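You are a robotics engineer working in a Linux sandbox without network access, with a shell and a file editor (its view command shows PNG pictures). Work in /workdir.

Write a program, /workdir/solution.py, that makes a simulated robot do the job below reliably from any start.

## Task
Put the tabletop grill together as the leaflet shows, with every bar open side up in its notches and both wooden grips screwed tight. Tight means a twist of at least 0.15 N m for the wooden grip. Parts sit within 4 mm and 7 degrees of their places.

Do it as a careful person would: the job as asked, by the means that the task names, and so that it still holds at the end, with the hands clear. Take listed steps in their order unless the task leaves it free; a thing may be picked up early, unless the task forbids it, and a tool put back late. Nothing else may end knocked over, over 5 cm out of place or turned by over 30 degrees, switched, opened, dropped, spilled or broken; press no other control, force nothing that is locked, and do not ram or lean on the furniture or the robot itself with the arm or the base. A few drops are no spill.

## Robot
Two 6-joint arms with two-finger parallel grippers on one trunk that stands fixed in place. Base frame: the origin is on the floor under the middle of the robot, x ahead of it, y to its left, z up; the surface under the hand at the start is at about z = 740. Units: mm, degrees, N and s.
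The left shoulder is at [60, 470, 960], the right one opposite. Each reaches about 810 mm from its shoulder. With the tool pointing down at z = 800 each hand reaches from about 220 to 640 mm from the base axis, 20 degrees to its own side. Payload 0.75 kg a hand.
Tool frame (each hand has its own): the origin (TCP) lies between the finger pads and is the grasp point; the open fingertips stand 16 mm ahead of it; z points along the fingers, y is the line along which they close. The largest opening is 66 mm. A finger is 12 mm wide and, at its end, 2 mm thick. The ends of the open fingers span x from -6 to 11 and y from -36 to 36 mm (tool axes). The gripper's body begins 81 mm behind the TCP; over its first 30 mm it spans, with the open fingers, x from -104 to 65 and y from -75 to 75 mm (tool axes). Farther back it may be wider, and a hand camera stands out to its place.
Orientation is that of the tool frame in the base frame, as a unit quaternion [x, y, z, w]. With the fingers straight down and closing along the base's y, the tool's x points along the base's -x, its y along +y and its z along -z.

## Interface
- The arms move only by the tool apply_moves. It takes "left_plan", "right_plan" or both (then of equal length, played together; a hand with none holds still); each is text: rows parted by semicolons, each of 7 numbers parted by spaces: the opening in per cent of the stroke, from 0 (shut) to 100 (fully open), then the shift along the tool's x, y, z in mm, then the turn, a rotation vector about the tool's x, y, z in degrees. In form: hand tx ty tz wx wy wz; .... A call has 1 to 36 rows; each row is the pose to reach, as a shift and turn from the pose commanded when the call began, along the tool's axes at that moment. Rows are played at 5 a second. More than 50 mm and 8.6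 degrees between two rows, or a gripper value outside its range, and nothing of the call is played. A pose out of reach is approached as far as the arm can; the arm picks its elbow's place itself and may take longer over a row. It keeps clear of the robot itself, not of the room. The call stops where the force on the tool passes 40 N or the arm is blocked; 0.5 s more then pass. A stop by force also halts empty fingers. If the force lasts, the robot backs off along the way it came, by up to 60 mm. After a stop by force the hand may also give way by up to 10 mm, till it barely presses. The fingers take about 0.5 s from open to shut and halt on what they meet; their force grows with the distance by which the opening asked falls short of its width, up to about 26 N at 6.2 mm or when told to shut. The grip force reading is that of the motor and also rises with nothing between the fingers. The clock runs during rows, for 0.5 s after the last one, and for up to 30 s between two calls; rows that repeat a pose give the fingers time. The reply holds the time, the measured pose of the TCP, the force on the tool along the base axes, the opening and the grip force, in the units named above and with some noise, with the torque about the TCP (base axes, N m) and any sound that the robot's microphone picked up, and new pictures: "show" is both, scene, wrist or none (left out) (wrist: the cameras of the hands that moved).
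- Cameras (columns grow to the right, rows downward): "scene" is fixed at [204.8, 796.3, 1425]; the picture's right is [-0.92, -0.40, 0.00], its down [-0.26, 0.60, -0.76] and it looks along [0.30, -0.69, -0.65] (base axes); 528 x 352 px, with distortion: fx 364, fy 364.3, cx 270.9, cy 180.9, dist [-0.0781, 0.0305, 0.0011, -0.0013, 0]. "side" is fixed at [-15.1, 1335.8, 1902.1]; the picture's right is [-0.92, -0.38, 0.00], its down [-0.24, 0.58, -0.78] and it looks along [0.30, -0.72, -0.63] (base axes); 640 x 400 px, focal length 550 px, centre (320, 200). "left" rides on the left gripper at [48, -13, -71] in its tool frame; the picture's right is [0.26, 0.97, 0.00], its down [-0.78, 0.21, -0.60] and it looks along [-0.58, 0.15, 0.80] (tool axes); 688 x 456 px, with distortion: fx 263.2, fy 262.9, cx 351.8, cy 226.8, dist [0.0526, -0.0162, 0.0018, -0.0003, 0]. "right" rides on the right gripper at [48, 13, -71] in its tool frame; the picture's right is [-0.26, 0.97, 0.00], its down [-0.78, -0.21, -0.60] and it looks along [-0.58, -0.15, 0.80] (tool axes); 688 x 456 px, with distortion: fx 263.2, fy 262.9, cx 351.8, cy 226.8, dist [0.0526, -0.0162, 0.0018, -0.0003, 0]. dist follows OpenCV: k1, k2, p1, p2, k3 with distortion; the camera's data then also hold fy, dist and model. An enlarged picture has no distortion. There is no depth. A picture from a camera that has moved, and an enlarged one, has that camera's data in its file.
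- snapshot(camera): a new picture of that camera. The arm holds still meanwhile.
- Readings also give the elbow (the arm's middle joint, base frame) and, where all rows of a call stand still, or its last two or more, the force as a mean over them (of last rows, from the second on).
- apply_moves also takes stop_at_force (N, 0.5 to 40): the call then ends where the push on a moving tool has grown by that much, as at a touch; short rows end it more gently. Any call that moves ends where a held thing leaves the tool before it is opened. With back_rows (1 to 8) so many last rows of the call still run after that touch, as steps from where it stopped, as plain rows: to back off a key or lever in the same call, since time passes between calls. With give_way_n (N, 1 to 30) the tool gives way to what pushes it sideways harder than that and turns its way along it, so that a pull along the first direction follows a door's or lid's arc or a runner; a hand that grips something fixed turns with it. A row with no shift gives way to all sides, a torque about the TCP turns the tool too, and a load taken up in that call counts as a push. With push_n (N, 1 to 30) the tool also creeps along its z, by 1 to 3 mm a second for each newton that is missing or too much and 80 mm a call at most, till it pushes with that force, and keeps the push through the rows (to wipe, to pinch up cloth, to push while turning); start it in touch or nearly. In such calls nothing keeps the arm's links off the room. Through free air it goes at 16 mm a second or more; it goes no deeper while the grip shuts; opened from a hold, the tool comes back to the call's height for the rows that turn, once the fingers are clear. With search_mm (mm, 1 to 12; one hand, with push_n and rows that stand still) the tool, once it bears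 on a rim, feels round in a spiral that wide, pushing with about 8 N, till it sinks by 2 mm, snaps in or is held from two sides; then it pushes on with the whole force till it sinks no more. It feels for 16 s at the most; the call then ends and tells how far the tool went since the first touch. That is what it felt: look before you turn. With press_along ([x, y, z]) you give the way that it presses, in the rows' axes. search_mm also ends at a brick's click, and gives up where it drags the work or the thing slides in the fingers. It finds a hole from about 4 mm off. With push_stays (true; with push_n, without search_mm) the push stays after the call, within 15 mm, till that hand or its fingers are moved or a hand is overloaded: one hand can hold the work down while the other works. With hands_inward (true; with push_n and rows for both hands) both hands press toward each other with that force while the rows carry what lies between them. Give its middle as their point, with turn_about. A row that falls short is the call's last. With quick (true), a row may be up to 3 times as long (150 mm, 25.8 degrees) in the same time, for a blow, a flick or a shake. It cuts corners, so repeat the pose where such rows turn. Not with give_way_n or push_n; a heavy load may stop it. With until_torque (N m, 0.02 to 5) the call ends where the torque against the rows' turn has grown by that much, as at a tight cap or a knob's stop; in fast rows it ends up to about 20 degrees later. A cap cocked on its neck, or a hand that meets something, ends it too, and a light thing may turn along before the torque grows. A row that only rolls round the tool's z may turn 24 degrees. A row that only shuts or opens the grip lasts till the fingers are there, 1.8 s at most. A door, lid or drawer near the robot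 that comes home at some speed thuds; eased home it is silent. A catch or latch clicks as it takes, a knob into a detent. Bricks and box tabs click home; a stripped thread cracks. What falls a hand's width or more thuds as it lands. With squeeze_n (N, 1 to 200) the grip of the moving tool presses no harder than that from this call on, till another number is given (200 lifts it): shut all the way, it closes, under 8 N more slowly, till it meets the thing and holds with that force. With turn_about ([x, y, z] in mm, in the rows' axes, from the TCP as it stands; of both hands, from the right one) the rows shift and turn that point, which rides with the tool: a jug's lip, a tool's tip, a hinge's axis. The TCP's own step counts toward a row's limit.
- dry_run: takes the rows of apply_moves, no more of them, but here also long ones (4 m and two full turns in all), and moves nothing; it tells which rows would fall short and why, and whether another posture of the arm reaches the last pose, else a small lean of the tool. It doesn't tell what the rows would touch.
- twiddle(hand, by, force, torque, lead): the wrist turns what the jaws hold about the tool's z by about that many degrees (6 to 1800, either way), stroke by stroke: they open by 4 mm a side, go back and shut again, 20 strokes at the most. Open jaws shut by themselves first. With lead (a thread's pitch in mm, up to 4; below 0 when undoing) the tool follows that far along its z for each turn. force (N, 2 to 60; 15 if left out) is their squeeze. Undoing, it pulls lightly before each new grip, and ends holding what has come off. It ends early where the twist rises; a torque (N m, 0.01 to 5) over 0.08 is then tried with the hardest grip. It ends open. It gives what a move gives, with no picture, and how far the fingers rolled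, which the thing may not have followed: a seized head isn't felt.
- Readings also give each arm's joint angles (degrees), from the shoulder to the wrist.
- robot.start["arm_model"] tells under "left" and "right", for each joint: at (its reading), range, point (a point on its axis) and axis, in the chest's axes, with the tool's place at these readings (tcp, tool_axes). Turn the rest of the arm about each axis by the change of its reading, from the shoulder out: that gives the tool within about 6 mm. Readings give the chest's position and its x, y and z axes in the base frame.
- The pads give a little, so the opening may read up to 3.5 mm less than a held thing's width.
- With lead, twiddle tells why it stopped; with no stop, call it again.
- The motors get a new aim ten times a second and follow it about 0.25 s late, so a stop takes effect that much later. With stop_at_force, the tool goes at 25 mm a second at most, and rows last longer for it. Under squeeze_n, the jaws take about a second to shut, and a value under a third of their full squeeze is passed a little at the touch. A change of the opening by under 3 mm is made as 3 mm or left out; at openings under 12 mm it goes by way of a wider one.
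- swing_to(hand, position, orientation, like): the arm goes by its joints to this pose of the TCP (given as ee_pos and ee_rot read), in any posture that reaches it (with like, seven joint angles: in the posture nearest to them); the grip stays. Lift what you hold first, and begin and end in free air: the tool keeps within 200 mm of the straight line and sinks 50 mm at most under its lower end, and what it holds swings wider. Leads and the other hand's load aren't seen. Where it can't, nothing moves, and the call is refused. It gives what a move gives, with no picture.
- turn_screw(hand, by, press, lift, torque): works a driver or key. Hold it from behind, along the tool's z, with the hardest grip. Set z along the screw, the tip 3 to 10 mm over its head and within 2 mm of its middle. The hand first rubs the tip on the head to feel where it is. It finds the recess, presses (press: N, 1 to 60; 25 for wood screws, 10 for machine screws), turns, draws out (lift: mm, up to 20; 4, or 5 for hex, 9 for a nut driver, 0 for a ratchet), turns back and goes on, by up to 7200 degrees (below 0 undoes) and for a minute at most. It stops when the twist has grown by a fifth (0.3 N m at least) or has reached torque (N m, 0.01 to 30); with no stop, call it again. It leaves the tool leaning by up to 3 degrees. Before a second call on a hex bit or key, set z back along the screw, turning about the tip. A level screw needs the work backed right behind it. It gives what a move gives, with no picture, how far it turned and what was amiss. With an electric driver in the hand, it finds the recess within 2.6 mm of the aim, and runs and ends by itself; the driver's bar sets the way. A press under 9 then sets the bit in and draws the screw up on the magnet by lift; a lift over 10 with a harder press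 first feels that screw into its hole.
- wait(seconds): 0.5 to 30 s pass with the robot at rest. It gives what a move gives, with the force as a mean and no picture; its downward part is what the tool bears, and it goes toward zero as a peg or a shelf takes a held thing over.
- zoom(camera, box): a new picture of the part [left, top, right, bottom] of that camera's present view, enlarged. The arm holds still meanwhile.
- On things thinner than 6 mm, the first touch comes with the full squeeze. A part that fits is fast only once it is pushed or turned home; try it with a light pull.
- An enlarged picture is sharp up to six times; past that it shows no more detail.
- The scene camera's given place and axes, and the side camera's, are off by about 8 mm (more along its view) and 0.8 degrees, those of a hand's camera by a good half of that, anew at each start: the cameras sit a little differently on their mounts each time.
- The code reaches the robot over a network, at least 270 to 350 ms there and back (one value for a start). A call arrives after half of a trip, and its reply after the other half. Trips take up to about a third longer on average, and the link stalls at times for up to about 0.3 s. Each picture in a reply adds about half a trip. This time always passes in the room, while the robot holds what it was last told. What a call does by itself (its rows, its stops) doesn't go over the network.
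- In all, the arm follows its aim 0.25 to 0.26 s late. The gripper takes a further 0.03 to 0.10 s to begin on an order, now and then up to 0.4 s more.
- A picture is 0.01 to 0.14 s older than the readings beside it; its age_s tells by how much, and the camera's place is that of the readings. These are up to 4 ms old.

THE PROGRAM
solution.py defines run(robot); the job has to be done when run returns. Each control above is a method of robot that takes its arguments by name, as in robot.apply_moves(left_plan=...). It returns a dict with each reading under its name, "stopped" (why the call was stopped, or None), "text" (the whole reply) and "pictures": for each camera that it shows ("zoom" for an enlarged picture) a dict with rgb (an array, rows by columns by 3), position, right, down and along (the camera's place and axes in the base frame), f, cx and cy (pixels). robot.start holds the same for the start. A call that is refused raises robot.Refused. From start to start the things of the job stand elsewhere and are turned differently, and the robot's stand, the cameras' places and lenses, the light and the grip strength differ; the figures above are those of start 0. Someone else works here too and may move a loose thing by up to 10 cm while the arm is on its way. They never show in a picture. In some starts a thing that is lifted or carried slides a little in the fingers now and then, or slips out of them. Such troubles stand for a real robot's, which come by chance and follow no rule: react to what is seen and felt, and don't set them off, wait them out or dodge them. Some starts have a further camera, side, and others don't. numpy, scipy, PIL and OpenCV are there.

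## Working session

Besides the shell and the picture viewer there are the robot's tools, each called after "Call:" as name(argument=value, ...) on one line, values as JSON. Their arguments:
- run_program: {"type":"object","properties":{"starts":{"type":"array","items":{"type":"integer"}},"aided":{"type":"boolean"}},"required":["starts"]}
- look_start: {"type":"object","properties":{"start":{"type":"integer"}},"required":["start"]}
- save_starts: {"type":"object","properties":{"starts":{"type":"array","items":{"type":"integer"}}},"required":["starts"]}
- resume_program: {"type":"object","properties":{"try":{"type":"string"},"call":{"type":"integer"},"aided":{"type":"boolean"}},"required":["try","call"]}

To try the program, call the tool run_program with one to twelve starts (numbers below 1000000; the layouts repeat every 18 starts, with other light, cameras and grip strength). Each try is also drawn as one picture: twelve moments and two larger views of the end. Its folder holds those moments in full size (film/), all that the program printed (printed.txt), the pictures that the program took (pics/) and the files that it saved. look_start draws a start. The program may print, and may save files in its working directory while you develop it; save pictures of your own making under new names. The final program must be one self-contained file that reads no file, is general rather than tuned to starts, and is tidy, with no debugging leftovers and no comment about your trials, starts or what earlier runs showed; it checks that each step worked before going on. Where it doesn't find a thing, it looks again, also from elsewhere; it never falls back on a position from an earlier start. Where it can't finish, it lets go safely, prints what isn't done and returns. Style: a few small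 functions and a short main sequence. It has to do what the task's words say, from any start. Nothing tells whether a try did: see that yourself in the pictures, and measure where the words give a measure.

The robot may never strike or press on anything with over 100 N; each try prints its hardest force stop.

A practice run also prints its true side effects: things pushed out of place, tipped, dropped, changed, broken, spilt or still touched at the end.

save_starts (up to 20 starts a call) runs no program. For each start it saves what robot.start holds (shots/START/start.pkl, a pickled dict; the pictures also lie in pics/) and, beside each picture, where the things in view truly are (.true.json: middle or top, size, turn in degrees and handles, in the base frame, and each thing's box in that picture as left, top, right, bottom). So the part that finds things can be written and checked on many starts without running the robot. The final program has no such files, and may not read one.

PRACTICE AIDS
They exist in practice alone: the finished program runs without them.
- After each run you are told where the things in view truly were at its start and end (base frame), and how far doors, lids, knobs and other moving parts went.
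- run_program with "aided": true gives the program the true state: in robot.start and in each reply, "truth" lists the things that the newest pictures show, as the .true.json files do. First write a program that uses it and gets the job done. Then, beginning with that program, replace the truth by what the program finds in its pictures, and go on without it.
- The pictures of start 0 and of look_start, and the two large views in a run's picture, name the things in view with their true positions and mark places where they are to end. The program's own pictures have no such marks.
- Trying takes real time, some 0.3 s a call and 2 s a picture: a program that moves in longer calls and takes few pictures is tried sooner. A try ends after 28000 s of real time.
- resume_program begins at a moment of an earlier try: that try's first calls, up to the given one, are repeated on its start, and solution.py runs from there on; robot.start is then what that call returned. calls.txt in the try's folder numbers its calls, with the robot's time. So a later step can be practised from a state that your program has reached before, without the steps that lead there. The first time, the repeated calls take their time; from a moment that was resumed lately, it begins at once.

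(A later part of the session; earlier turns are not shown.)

```bash
cd /workdir; cat src/k_drag.py src/l_job.py src/z_main.py
```

```text
# ---------------------------------------------------------------- sliding things to where the hands can work

WALL_SPOTS = np.concatenate([shift(block((-75, 0, 75), (-70.5, 70.5), [0])[:, 0], block((-75, 0, 75), (-53, 88), [0])[:, 1], 83),
                             shift(*block((-120.5, 120.5), (-12.5, 47.5), [83]).T) @ turn("z", 90)])
FOOTPRINT = np.concatenate([block(np.linspace(-190, 190, 21), (-102.5, 102.5), [0]), block((-190, 190), np.arange(-82, 83, 20.5), [0])])
FEET = block((-165, 165), (-77.5, 77.5), [0])


def remoteness(points):
    """The distances of points from the left and the right shoulder, seen from above."""
    return np.array([norm((points - shoulder(side))[..., :2], axis=-1) for side in (-1, 1)])


def stretches(world, kind, poses):
    """How far the arm on the parts' side, and the other one, must stretch to each seat; a hand may lean along a long part."""
    slide = 0 if kind.spins is ALL_ROUND else 105
    distances = remoteness(carry(poses[..., None, :, :] @ kind.seats, block((-slide, slide), [0], [0]))).min(-1)
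    return distances[::-1] if np.median([thing.last[1] for thing in world.things if thing.kind is kind]) < 0 else distances


def shortfall(world, poses, margin=0):
    """How far the seats lie out of reach, and the feet off the table, at each pose of the firebox.
    Bearers and bars change hands in a seat only."""
    total = 2 * np.maximum(0, world.table[:, 0].min() + margin - 3 - carry(poses, FEET)[..., 0].min(-1))
    for kind in LEAFLET_ORDER:
        excess = np.maximum(0, stretches(world, kind, poses) + margin - 570)
        total += excess.min(0).max(-1) * (2 if kind is WOODEN_GRIP else 0.5)
        if kind is NOTCHED_BEARER or kind is GRILL_BAR:
            total += excess.max(0).min(-1)
    return total


def drag_map(world):
    """A function that tells of poses of the firebox how crowded it is there, and how far out of reach.
    In passing one corner may jut out over the table's edge, but never two."""
    start, edge = world.box.pose, world.table[:, 0].min()
    taken = obstacles(world, world.box, *world.riders(world.box)).maps[0] > TABLE
    gaps = ndimage.distance_transform_edt(~taken) - ndimage.distance_transform_edt(taken)
    low, step = np.array([-100, start[0, 3] - 250, start[1, 3] - 200]), np.array([4, 10, 10])
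    spots = shift(*grid(low[1] + 10 * np.arange(32), low[2] + 10 * np.arange(41)), TABLE).reshape(32, 41, 4, 4)
    maps = np.zeros((2, 51, 32, 41))
    for k in range(51):
        poses = spots @ turn("z", heading(start) + low[0] + 4 * k)
        cells = Relief.cells(carry(poses, FOOTPRINT))
        juts = np.maximum(0, edge + 8 - np.sort(carry(poses, block((-190, 190), (-102.5, 102.5), [0]))[..., 0]))
        crowding = (np.maximum(0, 22 - gaps[cells[..., 1], cells[..., 0]].min(-1)) / 5) ** 2
        maps[:, k] = crowding + juts[..., 0] / 8 + (juts[..., 1] / 3) ** 2, shortfall(world, poses, 15)

    def look_up(poses):
        places = np.column_stack([heading(poses @ inv(start)), poses[:, :2, 3]])
        return [ndimage.map_coordinates(m, ((places - low) / step).T, order=1, cval=1e4) for m in maps]

    return look_up


def trailed(poses, points, pulls, gyration=130):
    """The poses of a thing after a point of it is drawn by a short pull; it trails like a cart."""
    levers = points - poses[:, :3, 3]
    angles = np.cross(levers, pulls)[:, 2] / (gyration ** 2 + (levers[:, :2] ** 2).sum(1)) / DEG
    return shift(*(points + pulls).T) @ turn("z", angles) @ shift(*-points.T) @ poses


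def plan_drag(world):
    """A beam search over runs of straight pulls at the walls; returns the first pull's spot and end pose."""
    look_up, pulls = drag_map(world), circle(0, 0, 0, 12, 16)[1:]
    poses, costs, firsts = world.box.pose[None], np.zeros(1), None
    best = (3 * look_up(poses)[1][0], None, None)
    for _ in range(5):
        run, spot, pull = grid(np.arange(len(poses)), np.arange(len(WALL_SPOTS)), np.arange(len(pulls)))
        pose, cost, ends = poses[run], costs[run] + 25, []
        points = (pose @ WALL_SPOTS[spot])[:, :3, 3]
        for k in range(7):
            pose = trailed(pose, points + k * pulls[pull], pulls[pull])
            crowding, lacking = look_up(pose)
            cost = cost + 2 + crowding + np.maximum(0, remoteness(points + k * pulls[pull]).min(0) - 575) ** 2 / 50
            ends.append((pose, cost, cost + 3 * lacking + 2 * crowding, run, spot))
        pose, cost, total, run, spot = (np.concatenate(column) for column in zip(*ends[1:]))
        order = np.argsort(total)[:8000]
        cells = np.column_stack([heading(pose[order]) / 6, pose[order, :2, 3] / 22]).round()
        keep = order[np.sort(np.unique(cells, axis=0, return_index=True)[1])[:120]]
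        poses, costs = pose[keep], cost[keep]
        firsts = [firsts[run[k]] if firsts else (WALL_SPOTS[spot[k]], pose[k]) for k in keep]
        best = min(best, (total[keep[0]], *firsts[0]), key=lambda plan: plan[0])
    return best[1:]


def drag(world, spot, target):
    """Pinches the firebox's wall at a spot and draws it toward a pose."""
    box, relief = world.box, obstacles(world, world.box)
    grasps = [grasp._replace(tool=spot @ spin @ grasp.tool) for grasp in pinches([0], [0], 0, 18, 3) for spin in BOTH_WAYS]
    arm, grasp = min(itertools.product(world.arms, grasps), key=lambda way: way[1].cost + best_tools(
        way[0], BOX, np.array([box.pose, target]), way[1], relief)[1].clip(0, (np.inf, 30)).sum())
    close_on(world, box, arm, grasp)
    try:
        follow(world, arm, line(arm, arm.tool(), target @ grasp.tool, 6))
        settle(world, arm, target @ grasp.tool, FINGERTIPS, 5)
    finally:
        tip = shift(*(arm.tool() @ shift(4, 0, 16))[:2, 3])
        guesses = [tip @ turn("z", angle) @ shift(*-(target @ spot)[:2, 3]) @ target for angle in (0, -5, 5, -10, 10)]
        let_go(world, arm, grasp.opening)
        relocate(world, box, [(guess, LEVEL) for guess in guesses], look_over(world, arm, (*target[:2, 3], 170), [], enlarge=False))


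def draw_near(world):
    """Slides the firebox over the table until the hands can reach all its seats."""
    for _ in range(10):
        spot, target = plan_drag(world) if shortfall(world, world.box.pose) else (None, None)
        if spot is None:
            return
        with attempt(world):
            drag(world, spot, target)


def plan_shove(world, thing):
    """The arm, a tool pose beside a part, and the push from there that best clears the part for a grasp."""
    kind, shape, count, relief = thing.kind, thing.shape, 2000, obstacles(world, thing)
    skin, poses = carry(thing.pose, shape.skin), np.tile(thing.pose @ shift(*shape.middle), (count, 1, 1))
    spots = RANDOM.choice(skin[skin[:, 2] < skin[:, 2].max() - 5], count)
    ways = turn("z", heading(thing.pose) + RANDOM.integers(48, size=count) * 180 / len(kind.spins))
    pushes = ways[:, :3, 0] * RANDOM.uniform(15, 70, (count, 1))
    tools = (shift(*spots.T) @ ways @ shift(-10) @ turn("z", 90 * RANDOM.integers(4, size=count))
             @ turn("y", RANDOM.normal(180, 18, count)) @ shift(-4, 0, -16))
    costs = np.array([tool_costs(arm, tools, 0, obstacles(world)) for arm in world.arms]) + norm(pushes, axis=1) / 20
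    for k in range(4):
        poses = trailed(poses, spots + k * pushes / 4, pushes / 4, 0.6 * shape.radius)
        points = carry(poses, shape.skin[::1 + len(shape.skin) // 100] - shape.middle)[..., None, :]
        costs += 100 * (relief.room(points) < -2).mean(1)
        costs += [tool_costs(arm, shift(*pushes.T * (k + 1) / 4) @ tools, 0, relief) / 2 for arm in world.arms]
    costs += 60 * (relief.room(points, 15) < -2).mean(1) + 99 * (poses[:, 0, 3] < world.table[:, 0].min() + 30)
    few = np.argsort(costs.min(0))[:40]
    best = few[(costs.min(0)[few] + grasp_costs(world, thing, poses[few] @ shift(*-shape.middle)).clip(0, 40)).argmin()]
    if costs[:, best].min() == np.inf:
        raise Trouble(f"the fingers cannot get at the {kind.name}")
    return world.arms[costs[:, best].argmin()], tools[best], pushes[best] + 6 * unit(pushes[best])


def shove(world, thing):
    """Pushes a part that is hemmed in with the shut fingertips."""
    arm, tool, push = plan_shove(world, thing)
    travel(world, arm, arm.joints(tool @ HOVER))
    recheck(world, thing, take_picture(world, arm))
    set_opening(world, arm, 0)
    for left in (25, 0):
        follow(world, arm, line(arm, arm.tool(), tool @ shift(z=-left), 10))
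        settle(world, arm, tool @ shift(z=-left), FINGERTIPS, 1.5)
    thing.lose()
    for share in np.linspace(0, 1, int(norm(push) / 8) + 2)[1:]:
        nudge(world, arm, shift(*share * push) @ tool, FINGERTIPS, 0.3)
    let_go(world, arm, 0)


# ---------------------------------------------------------------- the job

@contextlib.contextmanager
def attempt(world):
    """After a step that fails, empty hands are drawn back, so that another try can begin."""
    try:
        yield
    except Trouble as trouble:
        print("A step failed:", trouble)
        for arm in world.arms:
            if not arm.held and arm.opening < OPEN:
                with contextlib.suppress(Trouble):
                    let_go(world, arm, min(OPEN, max(arm.opening, arm.width + 8)))
        if world.box.pose is None:
            raise


def occupant(world, kind, seat, within=3):
    return next((thing for thing in world.known() if thing.kind is kind and is_at(thing, world.box.pose @ seat, within)), None)


def is_done(world, kind, seat):
    thing = occupant(world, kind, seat)
    return bool(thing) and (thing.tight or kind is not WOODEN_GRIP)


def missing(world, kinds):
    return [kind.name for kind in kinds for seat in kind.seats if not is_done(world, kind, seat)]


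def put_back(world, thing):
    step = step_to(world, 0, thing.holder, thing.grasp, thing.source)
    lower(world, thing, step, 6)
    leave(world, thing, step)


def next_step(world, kind, seat, spoken_for, ahead=False):
    """The part to move next for a seat, and how. One in a hand or astray in the grill goes first."""
    goal, things = world.box.pose @ seat, [thing for thing in world.things if thing.kind is kind and thing not in spoken_for]
    for thing in [arm.held for arm in world.arms if arm.held]:
        step = thing in things and route(world, thing, goal, ahead)
        if step and step.cost < np.inf and thing.failures % 3:
            return thing, step
        put_back(world, thing)
    for thing in world.things:
        if thing.pose is not None and thing.misses > 2:
            reexamine(world, thing, [])
    find(world, things)
    options, others = [], [other for other in kind.seats if not np.allclose(other, seat)]
    seated = [occupant(world, kind, other, 8 if kind is WOODEN_GRIP else 3) for other in others]
    for thing in things:
        if thing.pose is not None and not (kind is WOODEN_GRIP and thing in seated):
            step = route(world, thing, world.box.pose @ seat, ahead)
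            options.append((step.cost + (5 if thing in seated else -100 * (thing in world.riders(world.box))), thing, step))
    cost, thing, step = min(options, key=lambda option: option[0], default=(np.inf, None, None))
    if cost == np.inf:
        world.tries[kind.name] += 1
        hemmed = [thing for _, thing, _ in options if thing not in seated and grasp_costs(world, thing, thing.pose[None]) == np.inf]
        if hemmed and not ahead:
            shove(world, RANDOM.choice(hemmed))
        raise Trouble(f"no {kind.name} could be taken to its place")
    return thing, step


def move_part(world, thing, step):
    """Takes a part one step on its way, to a relay or to its seat. A grip is screwed on there."""
    screwed, again = step.final and thing.kind is WOODEN_GRIP, bool(thing.holder)
    thing.failures += 1
    if screwed and is_at(thing, step.board.pose @ step.place, 8):
        close_on(world, thing, step.arm, step.grasp)
    else:
        if not again:
            pick(world, thing, step.arm, step.grasp)
        slack = 9 if screwed else 4.5 if thing.kind.spins is ALL_ROUND else 2.2
        if lower(world, thing, step, slack) > slack + 5 * again:
            raise Trouble(f"the {thing.kind.name} does not go in")
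    tight = screwed and screw_tight(world, thing, step)
    leave(world, thing, step)
    thing.tight = tight
    thing.failures -= is_at(thing, step.board.pose @ step.place, 3 if step.final else 10)


def make_ready(world, kind):
    """Passes parts to the hand that is to fit them, while the empty firebox can still serve for that."""
    ready = []
    for _ in range(5 * len(kind.seats)):
        with attempt(world):
            if len(ready) < len(kind.seats):
                thing, step = next_step(world, kind, kind.seats[len(ready)], ready, ahead=True)
                if step.final:
                    ready.append(thing)
                else:
                    move_part(world, thing, step)
    world.tries.clear()


def install(world, kind):
    """Fills a kind's seats, the farthest first, until each part is seen to sit in its place or too many tries are spent."""
    if kind is GRILL_BAR and not all(occupant(world, NOTCHED_BEARER, seat, 6) for seat in NOTCHED_BEARER.seats):
        return
    seats = kind.seats[np.argsort(-stretches(world, kind, world.box.pose)[0])]
    while world.tries[kind.name] < 3 * len(seats) + 10:
        filled = list(itertools.takewhile(lambda seat: is_done(world, kind, seat), seats))
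        if len(filled) == len(seats):
            return
        world.tries[kind.name] += 1
        with attempt(world):
            move_part(world, *next_step(world, kind, seats[len(filled)], [occupant(world, kind, seat) for seat in filled]))


def assemble(world, kinds):
    """Fits what is missing of these kinds, in their order, and looks the work over."""
    for _ in range(3):
        for kind in kinds:
            install(world, kind)
        with attempt(world):
            inspect(world)
        if not missing(world, kinds):
            return


def retire(world):
    """Sets down what a hand still holds, takes both hands away and tells what is not done."""
    for arm in world.arms:
        with contextlib.suppress(Trouble):
            if arm.held and world.box.pose is not None:
                put_back(world, arm.held)
        with contextlib.suppress(Trouble):
            if arm.opening < OPEN:
                let_go(world, arm, OPEN)
        with contextlib.suppress(Trouble):
            travel(world, arm, HOME)
    left = [kind.name for kind in LEAFLET_ORDER] if world.box.pose is None else missing(world, LEAFLET_ORDER)
    print("Not done: " + ", ".join(left) if left else "The grill is put together.")


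def run(robot):
    arms = [Arm(name, robot.start) for name in ("left", "right")]
    kinds = [BOX, PARTS_BOARD, BAR_RACK] + [kind for kind in LEAFLET_ORDER for _ in kind.seats]
    world = World(robot, arms, [Thing(kind) for kind in kinds])
    try:
        survey(world)
        draw_near(world)
        for kind in (WOODEN_GRIP, GREASE_CUP):
            make_ready(world, kind)
        for stage in range(len(LEAFLET_ORDER)):
            assemble(world, LEAFLET_ORDER[:stage + 1])
    except Trouble as trouble:
        print("Stopped:", trouble)
    retire(world)
```

```bash
cd /workdir; cat dev/hooks.py; cat dev/resume.py | cut -c1-300 | head -60; cat dev/mkresume.py; tail -5 solution.py | cut -c1-200; ls runs/027_start93; sed -n 812,826p runs/027_start93/calls.txt | cut -c1-160
```

```text
# ======== development hooks
import pickle, time, traceback, os
np.set_printoptions(precision=2, suppress=True, linewidth=200)
LOG = open("log.txt", "w"); MOVES = []; DRAGS = []; STATE = {"n": 0, "t": 0, "pic": 0, "world": None, "cpu": time.process_time()}
def log(*a):
    print(f"[{STATE['n']:4d} {STATE['t']:5.0f}]", *a, file=LOG, flush=True)
def nm(t): return t.kind.name.split()[-1] + str(STATE["world"].things.index(t))
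def rel(t):
    w = STATE["world"]
    if t.pose is None: return "lost"
    P = t.where(); c = carry(P, t.shape.middle[None])[0]
    s = f"c={c.round(1)} yaw={heading(P):.1f} tilt={np.degrees(np.arccos(min(1, P[2, 2]))):.1f}"
    if len(t.kind.seats) and w.box.pose is not None:
        st = step_of(inv(w.box.pose @ t.kind.seats[:, None] @ t.kind.spins).reshape(-1, 4, 4) @ P); k = (norm(st[:, 3:], axis=1) + norm(st[:, :3], axis=1) * .1).argmin()
        if norm(st[k, 3:]) < 60: s += f" seat{k // len(t.kind.spins)} {st[k]}"
    return s
LIMIT = [3000, 16]
class Abort(Exception): pass
class Spy:
    def __init__(self, robot): self.robot = robot; self.start = robot.start; self.Refused = robot.Refused
    def __getattr__(self, name):
        f = getattr(self.robot, name)
        def call(**k):
            if STATE["t"] > LIMIT[0] or STATE.get("troubles", 0) > LIMIT[1]: log("ABORT"); raise Abort()
            r = f(**k); STATE["n"] += 1; STATE["t"] = r.get("time", STATE["t"]); STATE["last"] = r
            if r.get("stopped"): log("STOPPED", name, r["stopped"])
            extra = [l for l in r["text"].splitlines() if l.strip() and not l.startswith(("time", "left_", "right_", "chest", "left joints", "right joints"))]
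            if extra and name not in ("snapshot", "zoom"): log("  text", name, extra)
            if "truth" in r and r["truth"]: STATE["truth"] = r["truth"]
            return r
        return call
def wrap(name, before=None, after=None):
    f = globals()[name]
    def g(*a, **k):
        c = before(*a, **k) if before else None
        r = f(*a, **k)
        if after: after(r, c, *a, **k)
        return r
    globals()[name] = g
def draw(world, view, tag):
    pic = view.picture; im = np.ascontiguousarray((255 * (pic.rgb / 255.) ** (1 / 1.4)).astype(np.uint8))
    for t in world.known():
        M = world.relative(view, t)[0]
        for u in pic.project(carry(M, t.shape.points[visible(pic, t.shape, M, world.screens(view, t))])):
            cv2.circle(im, tuple(int(v) for v in np.round(u * 16)), 10, (0, 255, 255) if t.kind.grasps else (0, 255, 0), -1, cv2.LINE_AA, 4)
    cv2.putText(im, f"{view_id(view)} {view.arm.name} {tag}", (4, im.shape[0] - 8), 0, .6, (255, 255, 0), 2)
    cv2.imwrite(f"v{view_id(view):04d}.jpg", im[..., ::-1], [cv2.IMWRITE_JPEG_QUALITY, 88])
def view_id(view): return view.picture.__dict__.setdefault("n", STATE["n"])
wrap("take_picture", after=lambda r, c, *a, **k: view_id(r))
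_fit = World.fit; FITS = {}
def fit_(self, view, thing, spread):
    f = _fit(self, view, thing, spread)
    if f: FITS[thing] = (f, step_of(inv(self.relative(view, thing)[0] @ shift(*thing.shape.middle)) @ f.pose @ shift(*thing.shape.middle)))
    return f
World.fit = fit_
def observed(r, c, world, view, *a):
    log("  see", view_id(view), view.arm.name, f"f{view.picture.focal[0]:.0f}", " ".join(f"{nm(t)}{'' if t in r else '!'}:{f.count}/{f.quality:.2f}/{norm(g[3:]):.1f}" for t, (f, g) in FITS.items() if f.count > 25))
    for t in world.known():
        if t.holder: log("    held", nm(t), step_of(t.pose @ t.grasp.tool), rel(t), "sd", np.sqrt(world.doubt[t.slot, t.slot].diagonal()))
    draw(world, view, "")
wrap("observe", lambda *a: FITS.clear(), observed)
wrap("hunt", after=lambda r, c, w, t, trials, views, **k: (len(trials) and log("  hunt", nm(t), len(trials), rel(t)), r and t.kind.grasps and draw(w, views[-1], "hunt")))
def nudged(r, c, w, arm, tool, marks, *a):
    e = carry(arm.tool(), marks) - carry(tool, marks); d = arm.tool()[:3, 3] - c
    log("    nudge", arm.name, "moved", d, "err", e.mean(0), f"max {norm(e[:, :2], axis=1).max():.1f} elbow {arm.q[2]:.0f} F", STATE["last"][arm.name + "_ft_force"])
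wrap("nudge", lambda w, arm, *a: arm.tool()[:3, 3], nudged)
wrap("insert", lambda w, t, *a: log("insert", nm(t), rel(t)), lambda r, c, w, t, place, *a: log("inserted", round(r, 1), nm(t), step_of(inv(place) @ t.where())))
def followed(r, c, w, arm, path, **k):
    MOVES.append((arm.name, c[0], np.array(path), arm.sense.copy(), arm.aim.copy(), arm.q.copy(), bool(arm.held), k.get("onward", False)))
    if k.get("onward"): return
    e = step_of(inv(arm.tool(path[-1])) @ arm.tool()); log("    move", arm.name, len(path), "err", arm.tool(path[-1])[:3, :3] @ e[3:], f"{norm(e[:3]):.2f}", "dq", arm.q - path[-1], "F", STATE["last"][arm.name + "_ft_force"], "w", arm.width)
wrap("follow", lambda w, arm, path, **k: (arm.q.copy(), arm.sense.copy(), arm.aim.copy()), followed)
wrap("route", after=lambda r, c, w, t, goal, *a: log("route", nm(t), f"{r.cost:.1f}", r.arm.name, step_of(turn("y", 180) @ r.grasp.tool @ shift(4, 0, 16)).round(0), "goal" if r.final else f"relay {(r.board.pose @ r.place)[:3, 3].round()} {r.place[2, 2]:.1f}"))
wrap("pick", lambda w, t, *a: log("pick", nm(t), rel(t)), lambda r, c, w, t, arm, *a: log("picked w", arm.width, step_of(t.pose @ t.grasp.tool)))
wrap("lower", lambda w, t, *a: log("lower", nm(t)))
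wrap("leave", after=lambda r, c, w, t, *a: log("PUT", nm(t), rel(t)))
wrap("relocate", after=lambda r, c, w, t, *a: log("relocated", nm(t), rel(t)))
wrap("find", lambda w, ts: [log("FIND", nm(t), t.last) for t in ts if t.pose is None])
wrap("drag", lambda w, spot, target: (log("DRAG", spot[:2, 3], w.box.pose[:2, 3], heading(w.box.pose).round(1), "to", target[:2, 3], heading(target).round(1)), w.box.pose)[1],
     lambda r, c, w, spot, target: (DRAGS.append((spot, c, target, w.box.pose)), log("DRAGGED", w.box.pose[:2, 3], heading(w.box.pose).round(1), "short", shortfall(w, w.box.pose))))
def rolled(r, c, w, arm, angle, *a, **k):
    seat = min(w.box.pose @ WOODEN_GRIP.seats, key=lambda s: norm((s - arm.tool())[:3, 3])); T = inv(seat) @ arm.tool()
    log("  roll", arm.name, f"{c:.0f}->{arm.q[5] * arm.side:.0f} tcp", T[:3, 3], "w", arm.width, "T", arm.torque[2], "F", STATE["last"][arm.name + "_ft_force"])
wrap("roll", lambda w, arm, *a, **k: arm.q[5] * arm.side, rolled)
wrap("screw_tight", after=lambda r, c, w, t, *a: log("SCREWED", r))
wrap("verify", lambda w, t, g, *a: log("VERIFY", nm(t), g[:3, 3], g[2, 2].round(2)), lambda r, c, w, t, *a: log("verified", r, rel(t)))
wrap("reexamine", lambda w, t, *a: log("REEXAMINE", nm(t), t.misses, rel(t)))
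wrap("plan_shove", lambda w, t: log("SHOVE", nm(t), rel(t)), lambda r, c, w, t: log("shove", r[0].name, (r[1] @ shift(4, 0, 16))[:3, 3], r[1][:3, 2], r[2]))
wrap("inspect", lambda w: log("INSPECT"))
wrap("put_back", lambda w, t: log("PUT_BACK", nm(t)))
wrap("let_go", lambda w, arm, *a: arm.held and log("let_go", rel(arm.held)))
wrap("survey", lambda w: STATE.update(world=w), lambda r, c, w: ([log("FOUND", nm(t), rel(t)) for t in w.things], [log(a.name, a.errors) for a in w.arms], log("edge", w.table[:, 0].min())))
_trouble = Trouble.__init__
def trouble_(self, *a): _trouble(self, *a); log("TROUBLE", *a); STATE["troubles"] = STATE.get("troubles", 0) + 1
Trouble.__init__ = trouble_
_run = run
def run(robot):
    try: _run(Spy(robot))
    except Abort: print("aborted by the development hooks")
    except Exception: log(traceback.format_exc()); raise
    finally:
        pickle.dump(MOVES, open("moves.pkl", "wb")); pickle.dump(DRAGS, open("drags.pkl", "wb")); w = STATE["world"]
        for t in w.things: log("END", nm(t), rel(t))
        for a in w.arms: log(a.name, "trim", a.trim)
        log("cpu", time.process_time() - STATE["cpu"])


def _run(robot):
    start = dict(robot.wait(seconds=0.5)); start["pictures"] = {a: robot.snapshot(camera=a)["pictures"][a] for a in ("left", "right")}
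    arms = [Arm(name, start) for name in ("left", "right")]
    kinds = [BOX, PARTS_BOARD._replace(shape=BOARD, tint=ANY_COLOUR), BAR_RACK._replace(shape=RACK, tint=ANY_COLOUR)] + [kind for kind in LEAFLET_ORDER for _ in kind.seats]
    w = World(robot, arms, [Thing(kind) for kind in kinds]); STATE["world"] = w; STATE["t"] = 0; LIMIT[0] = start["time"] + 1200
    for a in arms:
        a.errors = np.array({'left': [-1.44, 0.5, -0.35, 3.45, -0.27, 1.52, 0.0, -0.22, 0.0, -0.21, -1.65, 0.89, -0.41, -0.07, 0.17, -5.02, 1.3, -2.79], 'right': [-0.33, 0.04, -0.15, 0.99, -1.94, -2.93, 0.03, 0.16, -0.0, -3.11, -2.5, 1.02, -0.1, -0.26, 0.19, -2.53, -1.31, -1.27]}[a.name]); w.doubt[a
    for i, (c, yaw, tilt) in {3: ([458.1, 70.2, 808.6], -93.5, 0.0), 4: ([361.6, 75.3, 776.4], -168.5, 0.4), 5: ([369.1, 74.8, 826.9], 86.3, 0.4), 16: ([410.3, -247.3, 773.8], -106.0, 0.6), 14: ([461.3, 128.2, 845.2], 176.7, 0.5), 0: ([439.9, 69.4, 787.5], -93.3, 0.0), 1: ([541.1, -249.6, 749.7], -1
        t = w.things[i]; t.last = tuple(c[:2]); t.tight = i in []
        if tilt < 10: w.put(t, shift(*c) @ turn("z", yaw) @ shift(*-t.shape.middle), SEATED if t.kind.grasps else (.02, .02, .5, 2, 2, .05))
    c = np.concatenate([carry(b.pose, b.shape.corners)[:, :2] for b in w.things[:3]]); w.table = np.concatenate([c, c * (0, 1) + (343.9390780370383, 0)]); w.barriers = leaflet_room(w.box)
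    for a in arms: swing(w, a, HOME)
    inspect(w)
    for stage in range(len(LEAFLET_ORDER)):
        if missing(w, LEAFLET_ORDER[:stage + 1]): assemble(w, LEAFLET_ORDER[:stage + 1])
    retire(w)
# mkresume.py RUN call: writes dev/resume.py, which takes up the job with the state that the log had at that call
import re,sys
L=open(f'/workdir/runs/{sys.argv[1]}/log.txt').read().splitlines(); n=int(sys.argv[2]); S={}; tight=set(); last=None
for l in L:
    m=re.match(r'\[\s*(\d+)\s+\d+\] (FOUND|relocated|PUT|pick|VERIFY|verified True|SCREWED True|DRAGGED)\s*(?:[a-z]+(\d+))?(?: ?c=\[(.*?)\] yaw=(\S+) tilt=(\S+))?',l)
    if not m or int(m[1])>n: continue
    if m[3]: last=int(m[3])
    if m[2]=='SCREWED True': tight.add(last)
    if m[4]: S[last]=([float(v) for v in m[4].split()],float(m[5]),float(m[6]) if m[2]!='pick' else 99)
E={a:[float(v) for v in next(m[1] for l in L for m in [re.search(r'\] '+a+r' \[(.*)\]',l)] if m).split()] for a in('left','right')}
edge=float(next(l for l in L if '] edge ' in l).split()[-1])
open('/workdir/dev/resume.py','w').write(f'''

def _run(robot):
    start = dict(robot.wait(seconds=0.5)); start["pictures"] = {{a: robot.snapshot(camera=a)["pictures"][a] for a in ("left", "right")}}
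    arms = [Arm(name, start) for name in ("left", "right")]
    kinds = [BOX, PARTS_BOARD._replace(shape=BOARD, tint=ANY_COLOUR), BAR_RACK._replace(shape=RACK, tint=ANY_COLOUR)] + [kind for kind in LEAFLET_ORDER for _ in kind.seats]
    w = World(robot, arms, [Thing(kind) for kind in kinds]); STATE["world"] = w; STATE["t"] = 0; LIMIT[0] = start["time"] + 1200
    for a in arms:
        a.errors = np.array({E}[a.name]); w.doubt[a.slot, a.slot] = a.first_doubt() * 0.03
    for i, (c, yaw, tilt) in {S}.items():
        t = w.things[i]; t.last = tuple(c[:2]); t.tight = i in {sorted(tight)}
        if tilt < 10: w.put(t, shift(*c) @ turn("z", yaw) @ shift(*-t.shape.middle), SEATED if t.kind.grasps else (.02, .02, .5, 2, 2, .05))
    c = np.concatenate([carry(b.pose, b.shape.corners)[:, :2] for b in w.things[:3]]); w.table = np.concatenate([c, c * (0, 1) + ({edge}, 0)]); w.barriers = leaflet_room(w.box)
    for a in arms: swing(w, a, HOME)
    inspect(w)
    for stage in range(len(LEAFLET_ORDER)):
        if missing(w, LEAFLET_ORDER[:stage + 1]): assemble(w, LEAFLET_ORDER[:stage + 1])
    retire(w)
''')
    for a in arms: swing(w, a, HOME)
    inspect(w)
    for stage in range(len(LEAFLET_ORDER)):
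        if missing(w, LEAFLET_ORDER[:stage + 1]): assemble(w, LEAFLET_ORDER[:stage + 1])
    retire(w)
calls.txt
drags.pkl
film.png
log.txt
moves.pkl
printed.txt
solution.py
v0026.jpg
v0029.jpg
v0032.jpg
v0035.jpg
v0038.jpg
v0041.jpg
v0044.jpg
v0047.jpg
v0050.jpg
v0053.jpg
v0057.jpg
v0060.jpg
v0063.jpg
v0066.jpg
v0069.jpg
v0072.jpg
v0085.jpg
v0088.jpg
v0104.jpg
v0107.jpg
v0123.jpg
v0126.jpg
v0140.jpg
v0143.jpg
v0161.jpg
v0164.jpg
v0167.jpg
v0176.jpg
v0179.jpg
v0189.jpg
v0191.jpg
v0195.jpg
v0204.jpg
v0208.jpg
v0211.jpg
v0223.jpg
v0225.jpg
v0229.jpg
v0238.jpg
v0241.jpg
v0245.jpg
v0249.jpg
v0260.jpg
v0262.jpg
v0265.jpg
v0274.jpg
v0277.jpg
v0287.jpg
v0289.jpg
v0292.jpg
v0305.jpg
v0308.jpg
v0317.jpg
v0319.jpg
v0322.jpg
v0334.jpg
v0337.jpg
v0348.jpg
v0350.jpg
v0353.jpg
v0356.jpg
v0360.jpg
v0369.jpg
v0372.jpg
v0382.jpg
v0384.jpg
v0387.jpg
v0390.jpg
v0393.jpg
v0403.jpg
v0407.jpg
v0424.jpg
v0426.jpg
v0430.jpg
v0433.jpg
v0436.jpg
v0439.jpg
v0451.jpg
v0455.jpg
v0471.jpg
v0473.jpg
v0476.jpg
v0487.jpg
v0490.jpg
v0506.jpg
v0508.jpg
v0511.jpg
v0514.jpg
v0517.jpg
v0531.jpg
v0534.jpg
v0537.jpg
v0540.jpg
v0548.jpg
v0551.jpg
v0568.jpg
v0570.jpg
v0573.jpg
v0581.jpg
v0584.jpg
v0599.jpg
v0601.jpg
v0604.jpg
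v0617.jpg
v0620.jpg
v0635.jpg
v0637.jpg
v0641.jpg
v0650.jpg
v0653.jpg
v0666.jpg
v0668.jpg
v0671.jpg
v0674.jpg
v0688.jpg
v0691.jpg
v0694.jpg
v0697.jpg
v0700.jpg
v0713.jpg
v0716.jpg
v0719.jpg
v0722.jpg
v0739.jpg
v0741.jpg
v0744.jpg
v0748.jpg
v0751.jpg
v0754.jpg
v0757.jpg
v0767.jpg
v0770.jpg
v0785.jpg
v0787.jpg
v0790.jpg
v0800.jpg
v0803.jpg
v0818.jpg
v0820.jpg
v0823.jpg
v0826.jpg
v0829.jpg
v0832.jpg
v0835.jpg
v0838.jpg
v0841.jpg
v0851.jpg
v0854.jpg
v0894.jpg
v0896.jpg
v0900.jpg
v0908.jpg
v0912.jpg
v0952.jpg
v0954.jpg
v0958.jpg
v0961.jpg
v0964.jpg
v0967.jpg
v0970.jpg
v0973.jpg
812 1539.3 s apply_moves
813 1540.3 s apply_moves
814 1541.5 s apply_moves
815 1543.8 s apply_moves
816 1545.6 s apply_moves
817 1546.9 s wait
818 1547.2 s snapshot
819 1548.6 s wait
820 1548.9 s zoom
821 1556.1 s apply_moves
822 1557.4 s wait
823 1557.7 s zoom
824 1561.8 s apply_moves
825 1563.1 s wait
826 1563.4 s zoom
```

Call:
resume_program(try="027_start93", call=820)

```text
start 93: the program ran to its end; ended at 2034 s after 219 calls; force stops 0; side effects: none; picture: runs/028_start93/film.png
truly, at the start (base frame, mm): grill firebox middle [616.0, 85.0, 787.0], turned -90.0 degrees; grill bar middle [500.0, 546.0, 755.0], turned 69.0 degrees; grill bar middle [523.0, 483.0, 761.0], turned -97.0 degrees; grill bar middle [520.0, 453.0, 761.0], turned -97.0 degrees; grill bar middle [516.0, 424.0, 761.0], turned -97.0 degrees; grill bar middle [513.0, 394.0, 761.0], turned -97.0 degrees; grill bar middle [509.0, 364.0, 761.0], turned -97.0 degrees; grill bar middle [506.0, 334.0, 761.0], turned -97.0 degrees; notched bearer middle [542.0, -154.0, 766.0], turned -2.0 degrees; notched bearer middle [540.0, -192.0, 766.0], turned -2.0 degrees; grease gutter middle [539.0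, -234.0, 756.0], turned -2.0 degrees; coal pan middle [463.0, -353.0, 767.0], turned 139.0 degrees; grease cup middle [604.0, -310.0, 765.0], turned -92.0 degrees; wooden grip middle [724.0, -276.0, 754.0], turned 169.0 degrees; wooden grip middle [661.0, -337.0, 773.0], turned -92.0 degrees; grill bar board middle [516.0, 424.0, 751.0], turned -97.0 degrees
truly, at the end (base frame, mm): grill firebox middle [437.0, 73.0, 787.0], turned -93.0 degrees; grill bar middle [458.0, 130.0, 845.0], turned -93.0 degrees; grill bar middle [455.0, 70.0, 845.0], turned -93.0 degrees; grill bar middle [453.0, 41.0, 845.0], turned 87.0 degrees; grill bar middle [453.0, 10.0, 845.0], turned -93.0 degrees; grill bar middle [449.0, -19.0, 845.0], turned -93.0 degrees; grill bar middle [523.0, 283.0, 750.0], turned 74.0 degrees; grill bar middle [457.0, 100.0, 845.0], turned -93.0 degrees; notched bearer middle [505.0, 68.0, 830.0], turned 87.0 degrees; notched bearer middle [405.0, 73.0, 830.0], turned 87.0 degrees; grease gutter middle [366.0, 78.0, 826.0], turned 87.0 degrees; coal pan middle [455.0, 73.0, 808.0], turned 87.0 degrees; grease cup middle [359.0, 78.0, 776.0], turned -45.0 degrees; wooden grip middle [427.0, -95.0, 784.0], turned -164.0 degrees; wooden grip middle [447.0, 240.0, 784.0], turned -25.0 degrees; grill bar board middle [516.0, 423.0, 751.0], turned -97.0 degrees
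A step failed: no bar could be taken to its place
A step failed: no bar could be taken to its place
A step failed: no bar could be taken to its place
A step failed: no bar could be taken to its place
A step failed: no bar could be taken to its place
A step failed: no bar could be taken to its place
A step failed: no bar could be taken to its place
A step failed: no bar could be taken to its place
A step failed: no bar could be taken to its place
A step failed: no bar could be taken to its place
A step failed: no bar could be taken to its place
A step failed: no bar could be taken to its place
A step failed: no bar could be taken to its place
A step failed: no bar could be taken to its place
A step failed: no bar could be taken to its place
A step failed: no bar could be taken to its place
Not done: bar
```

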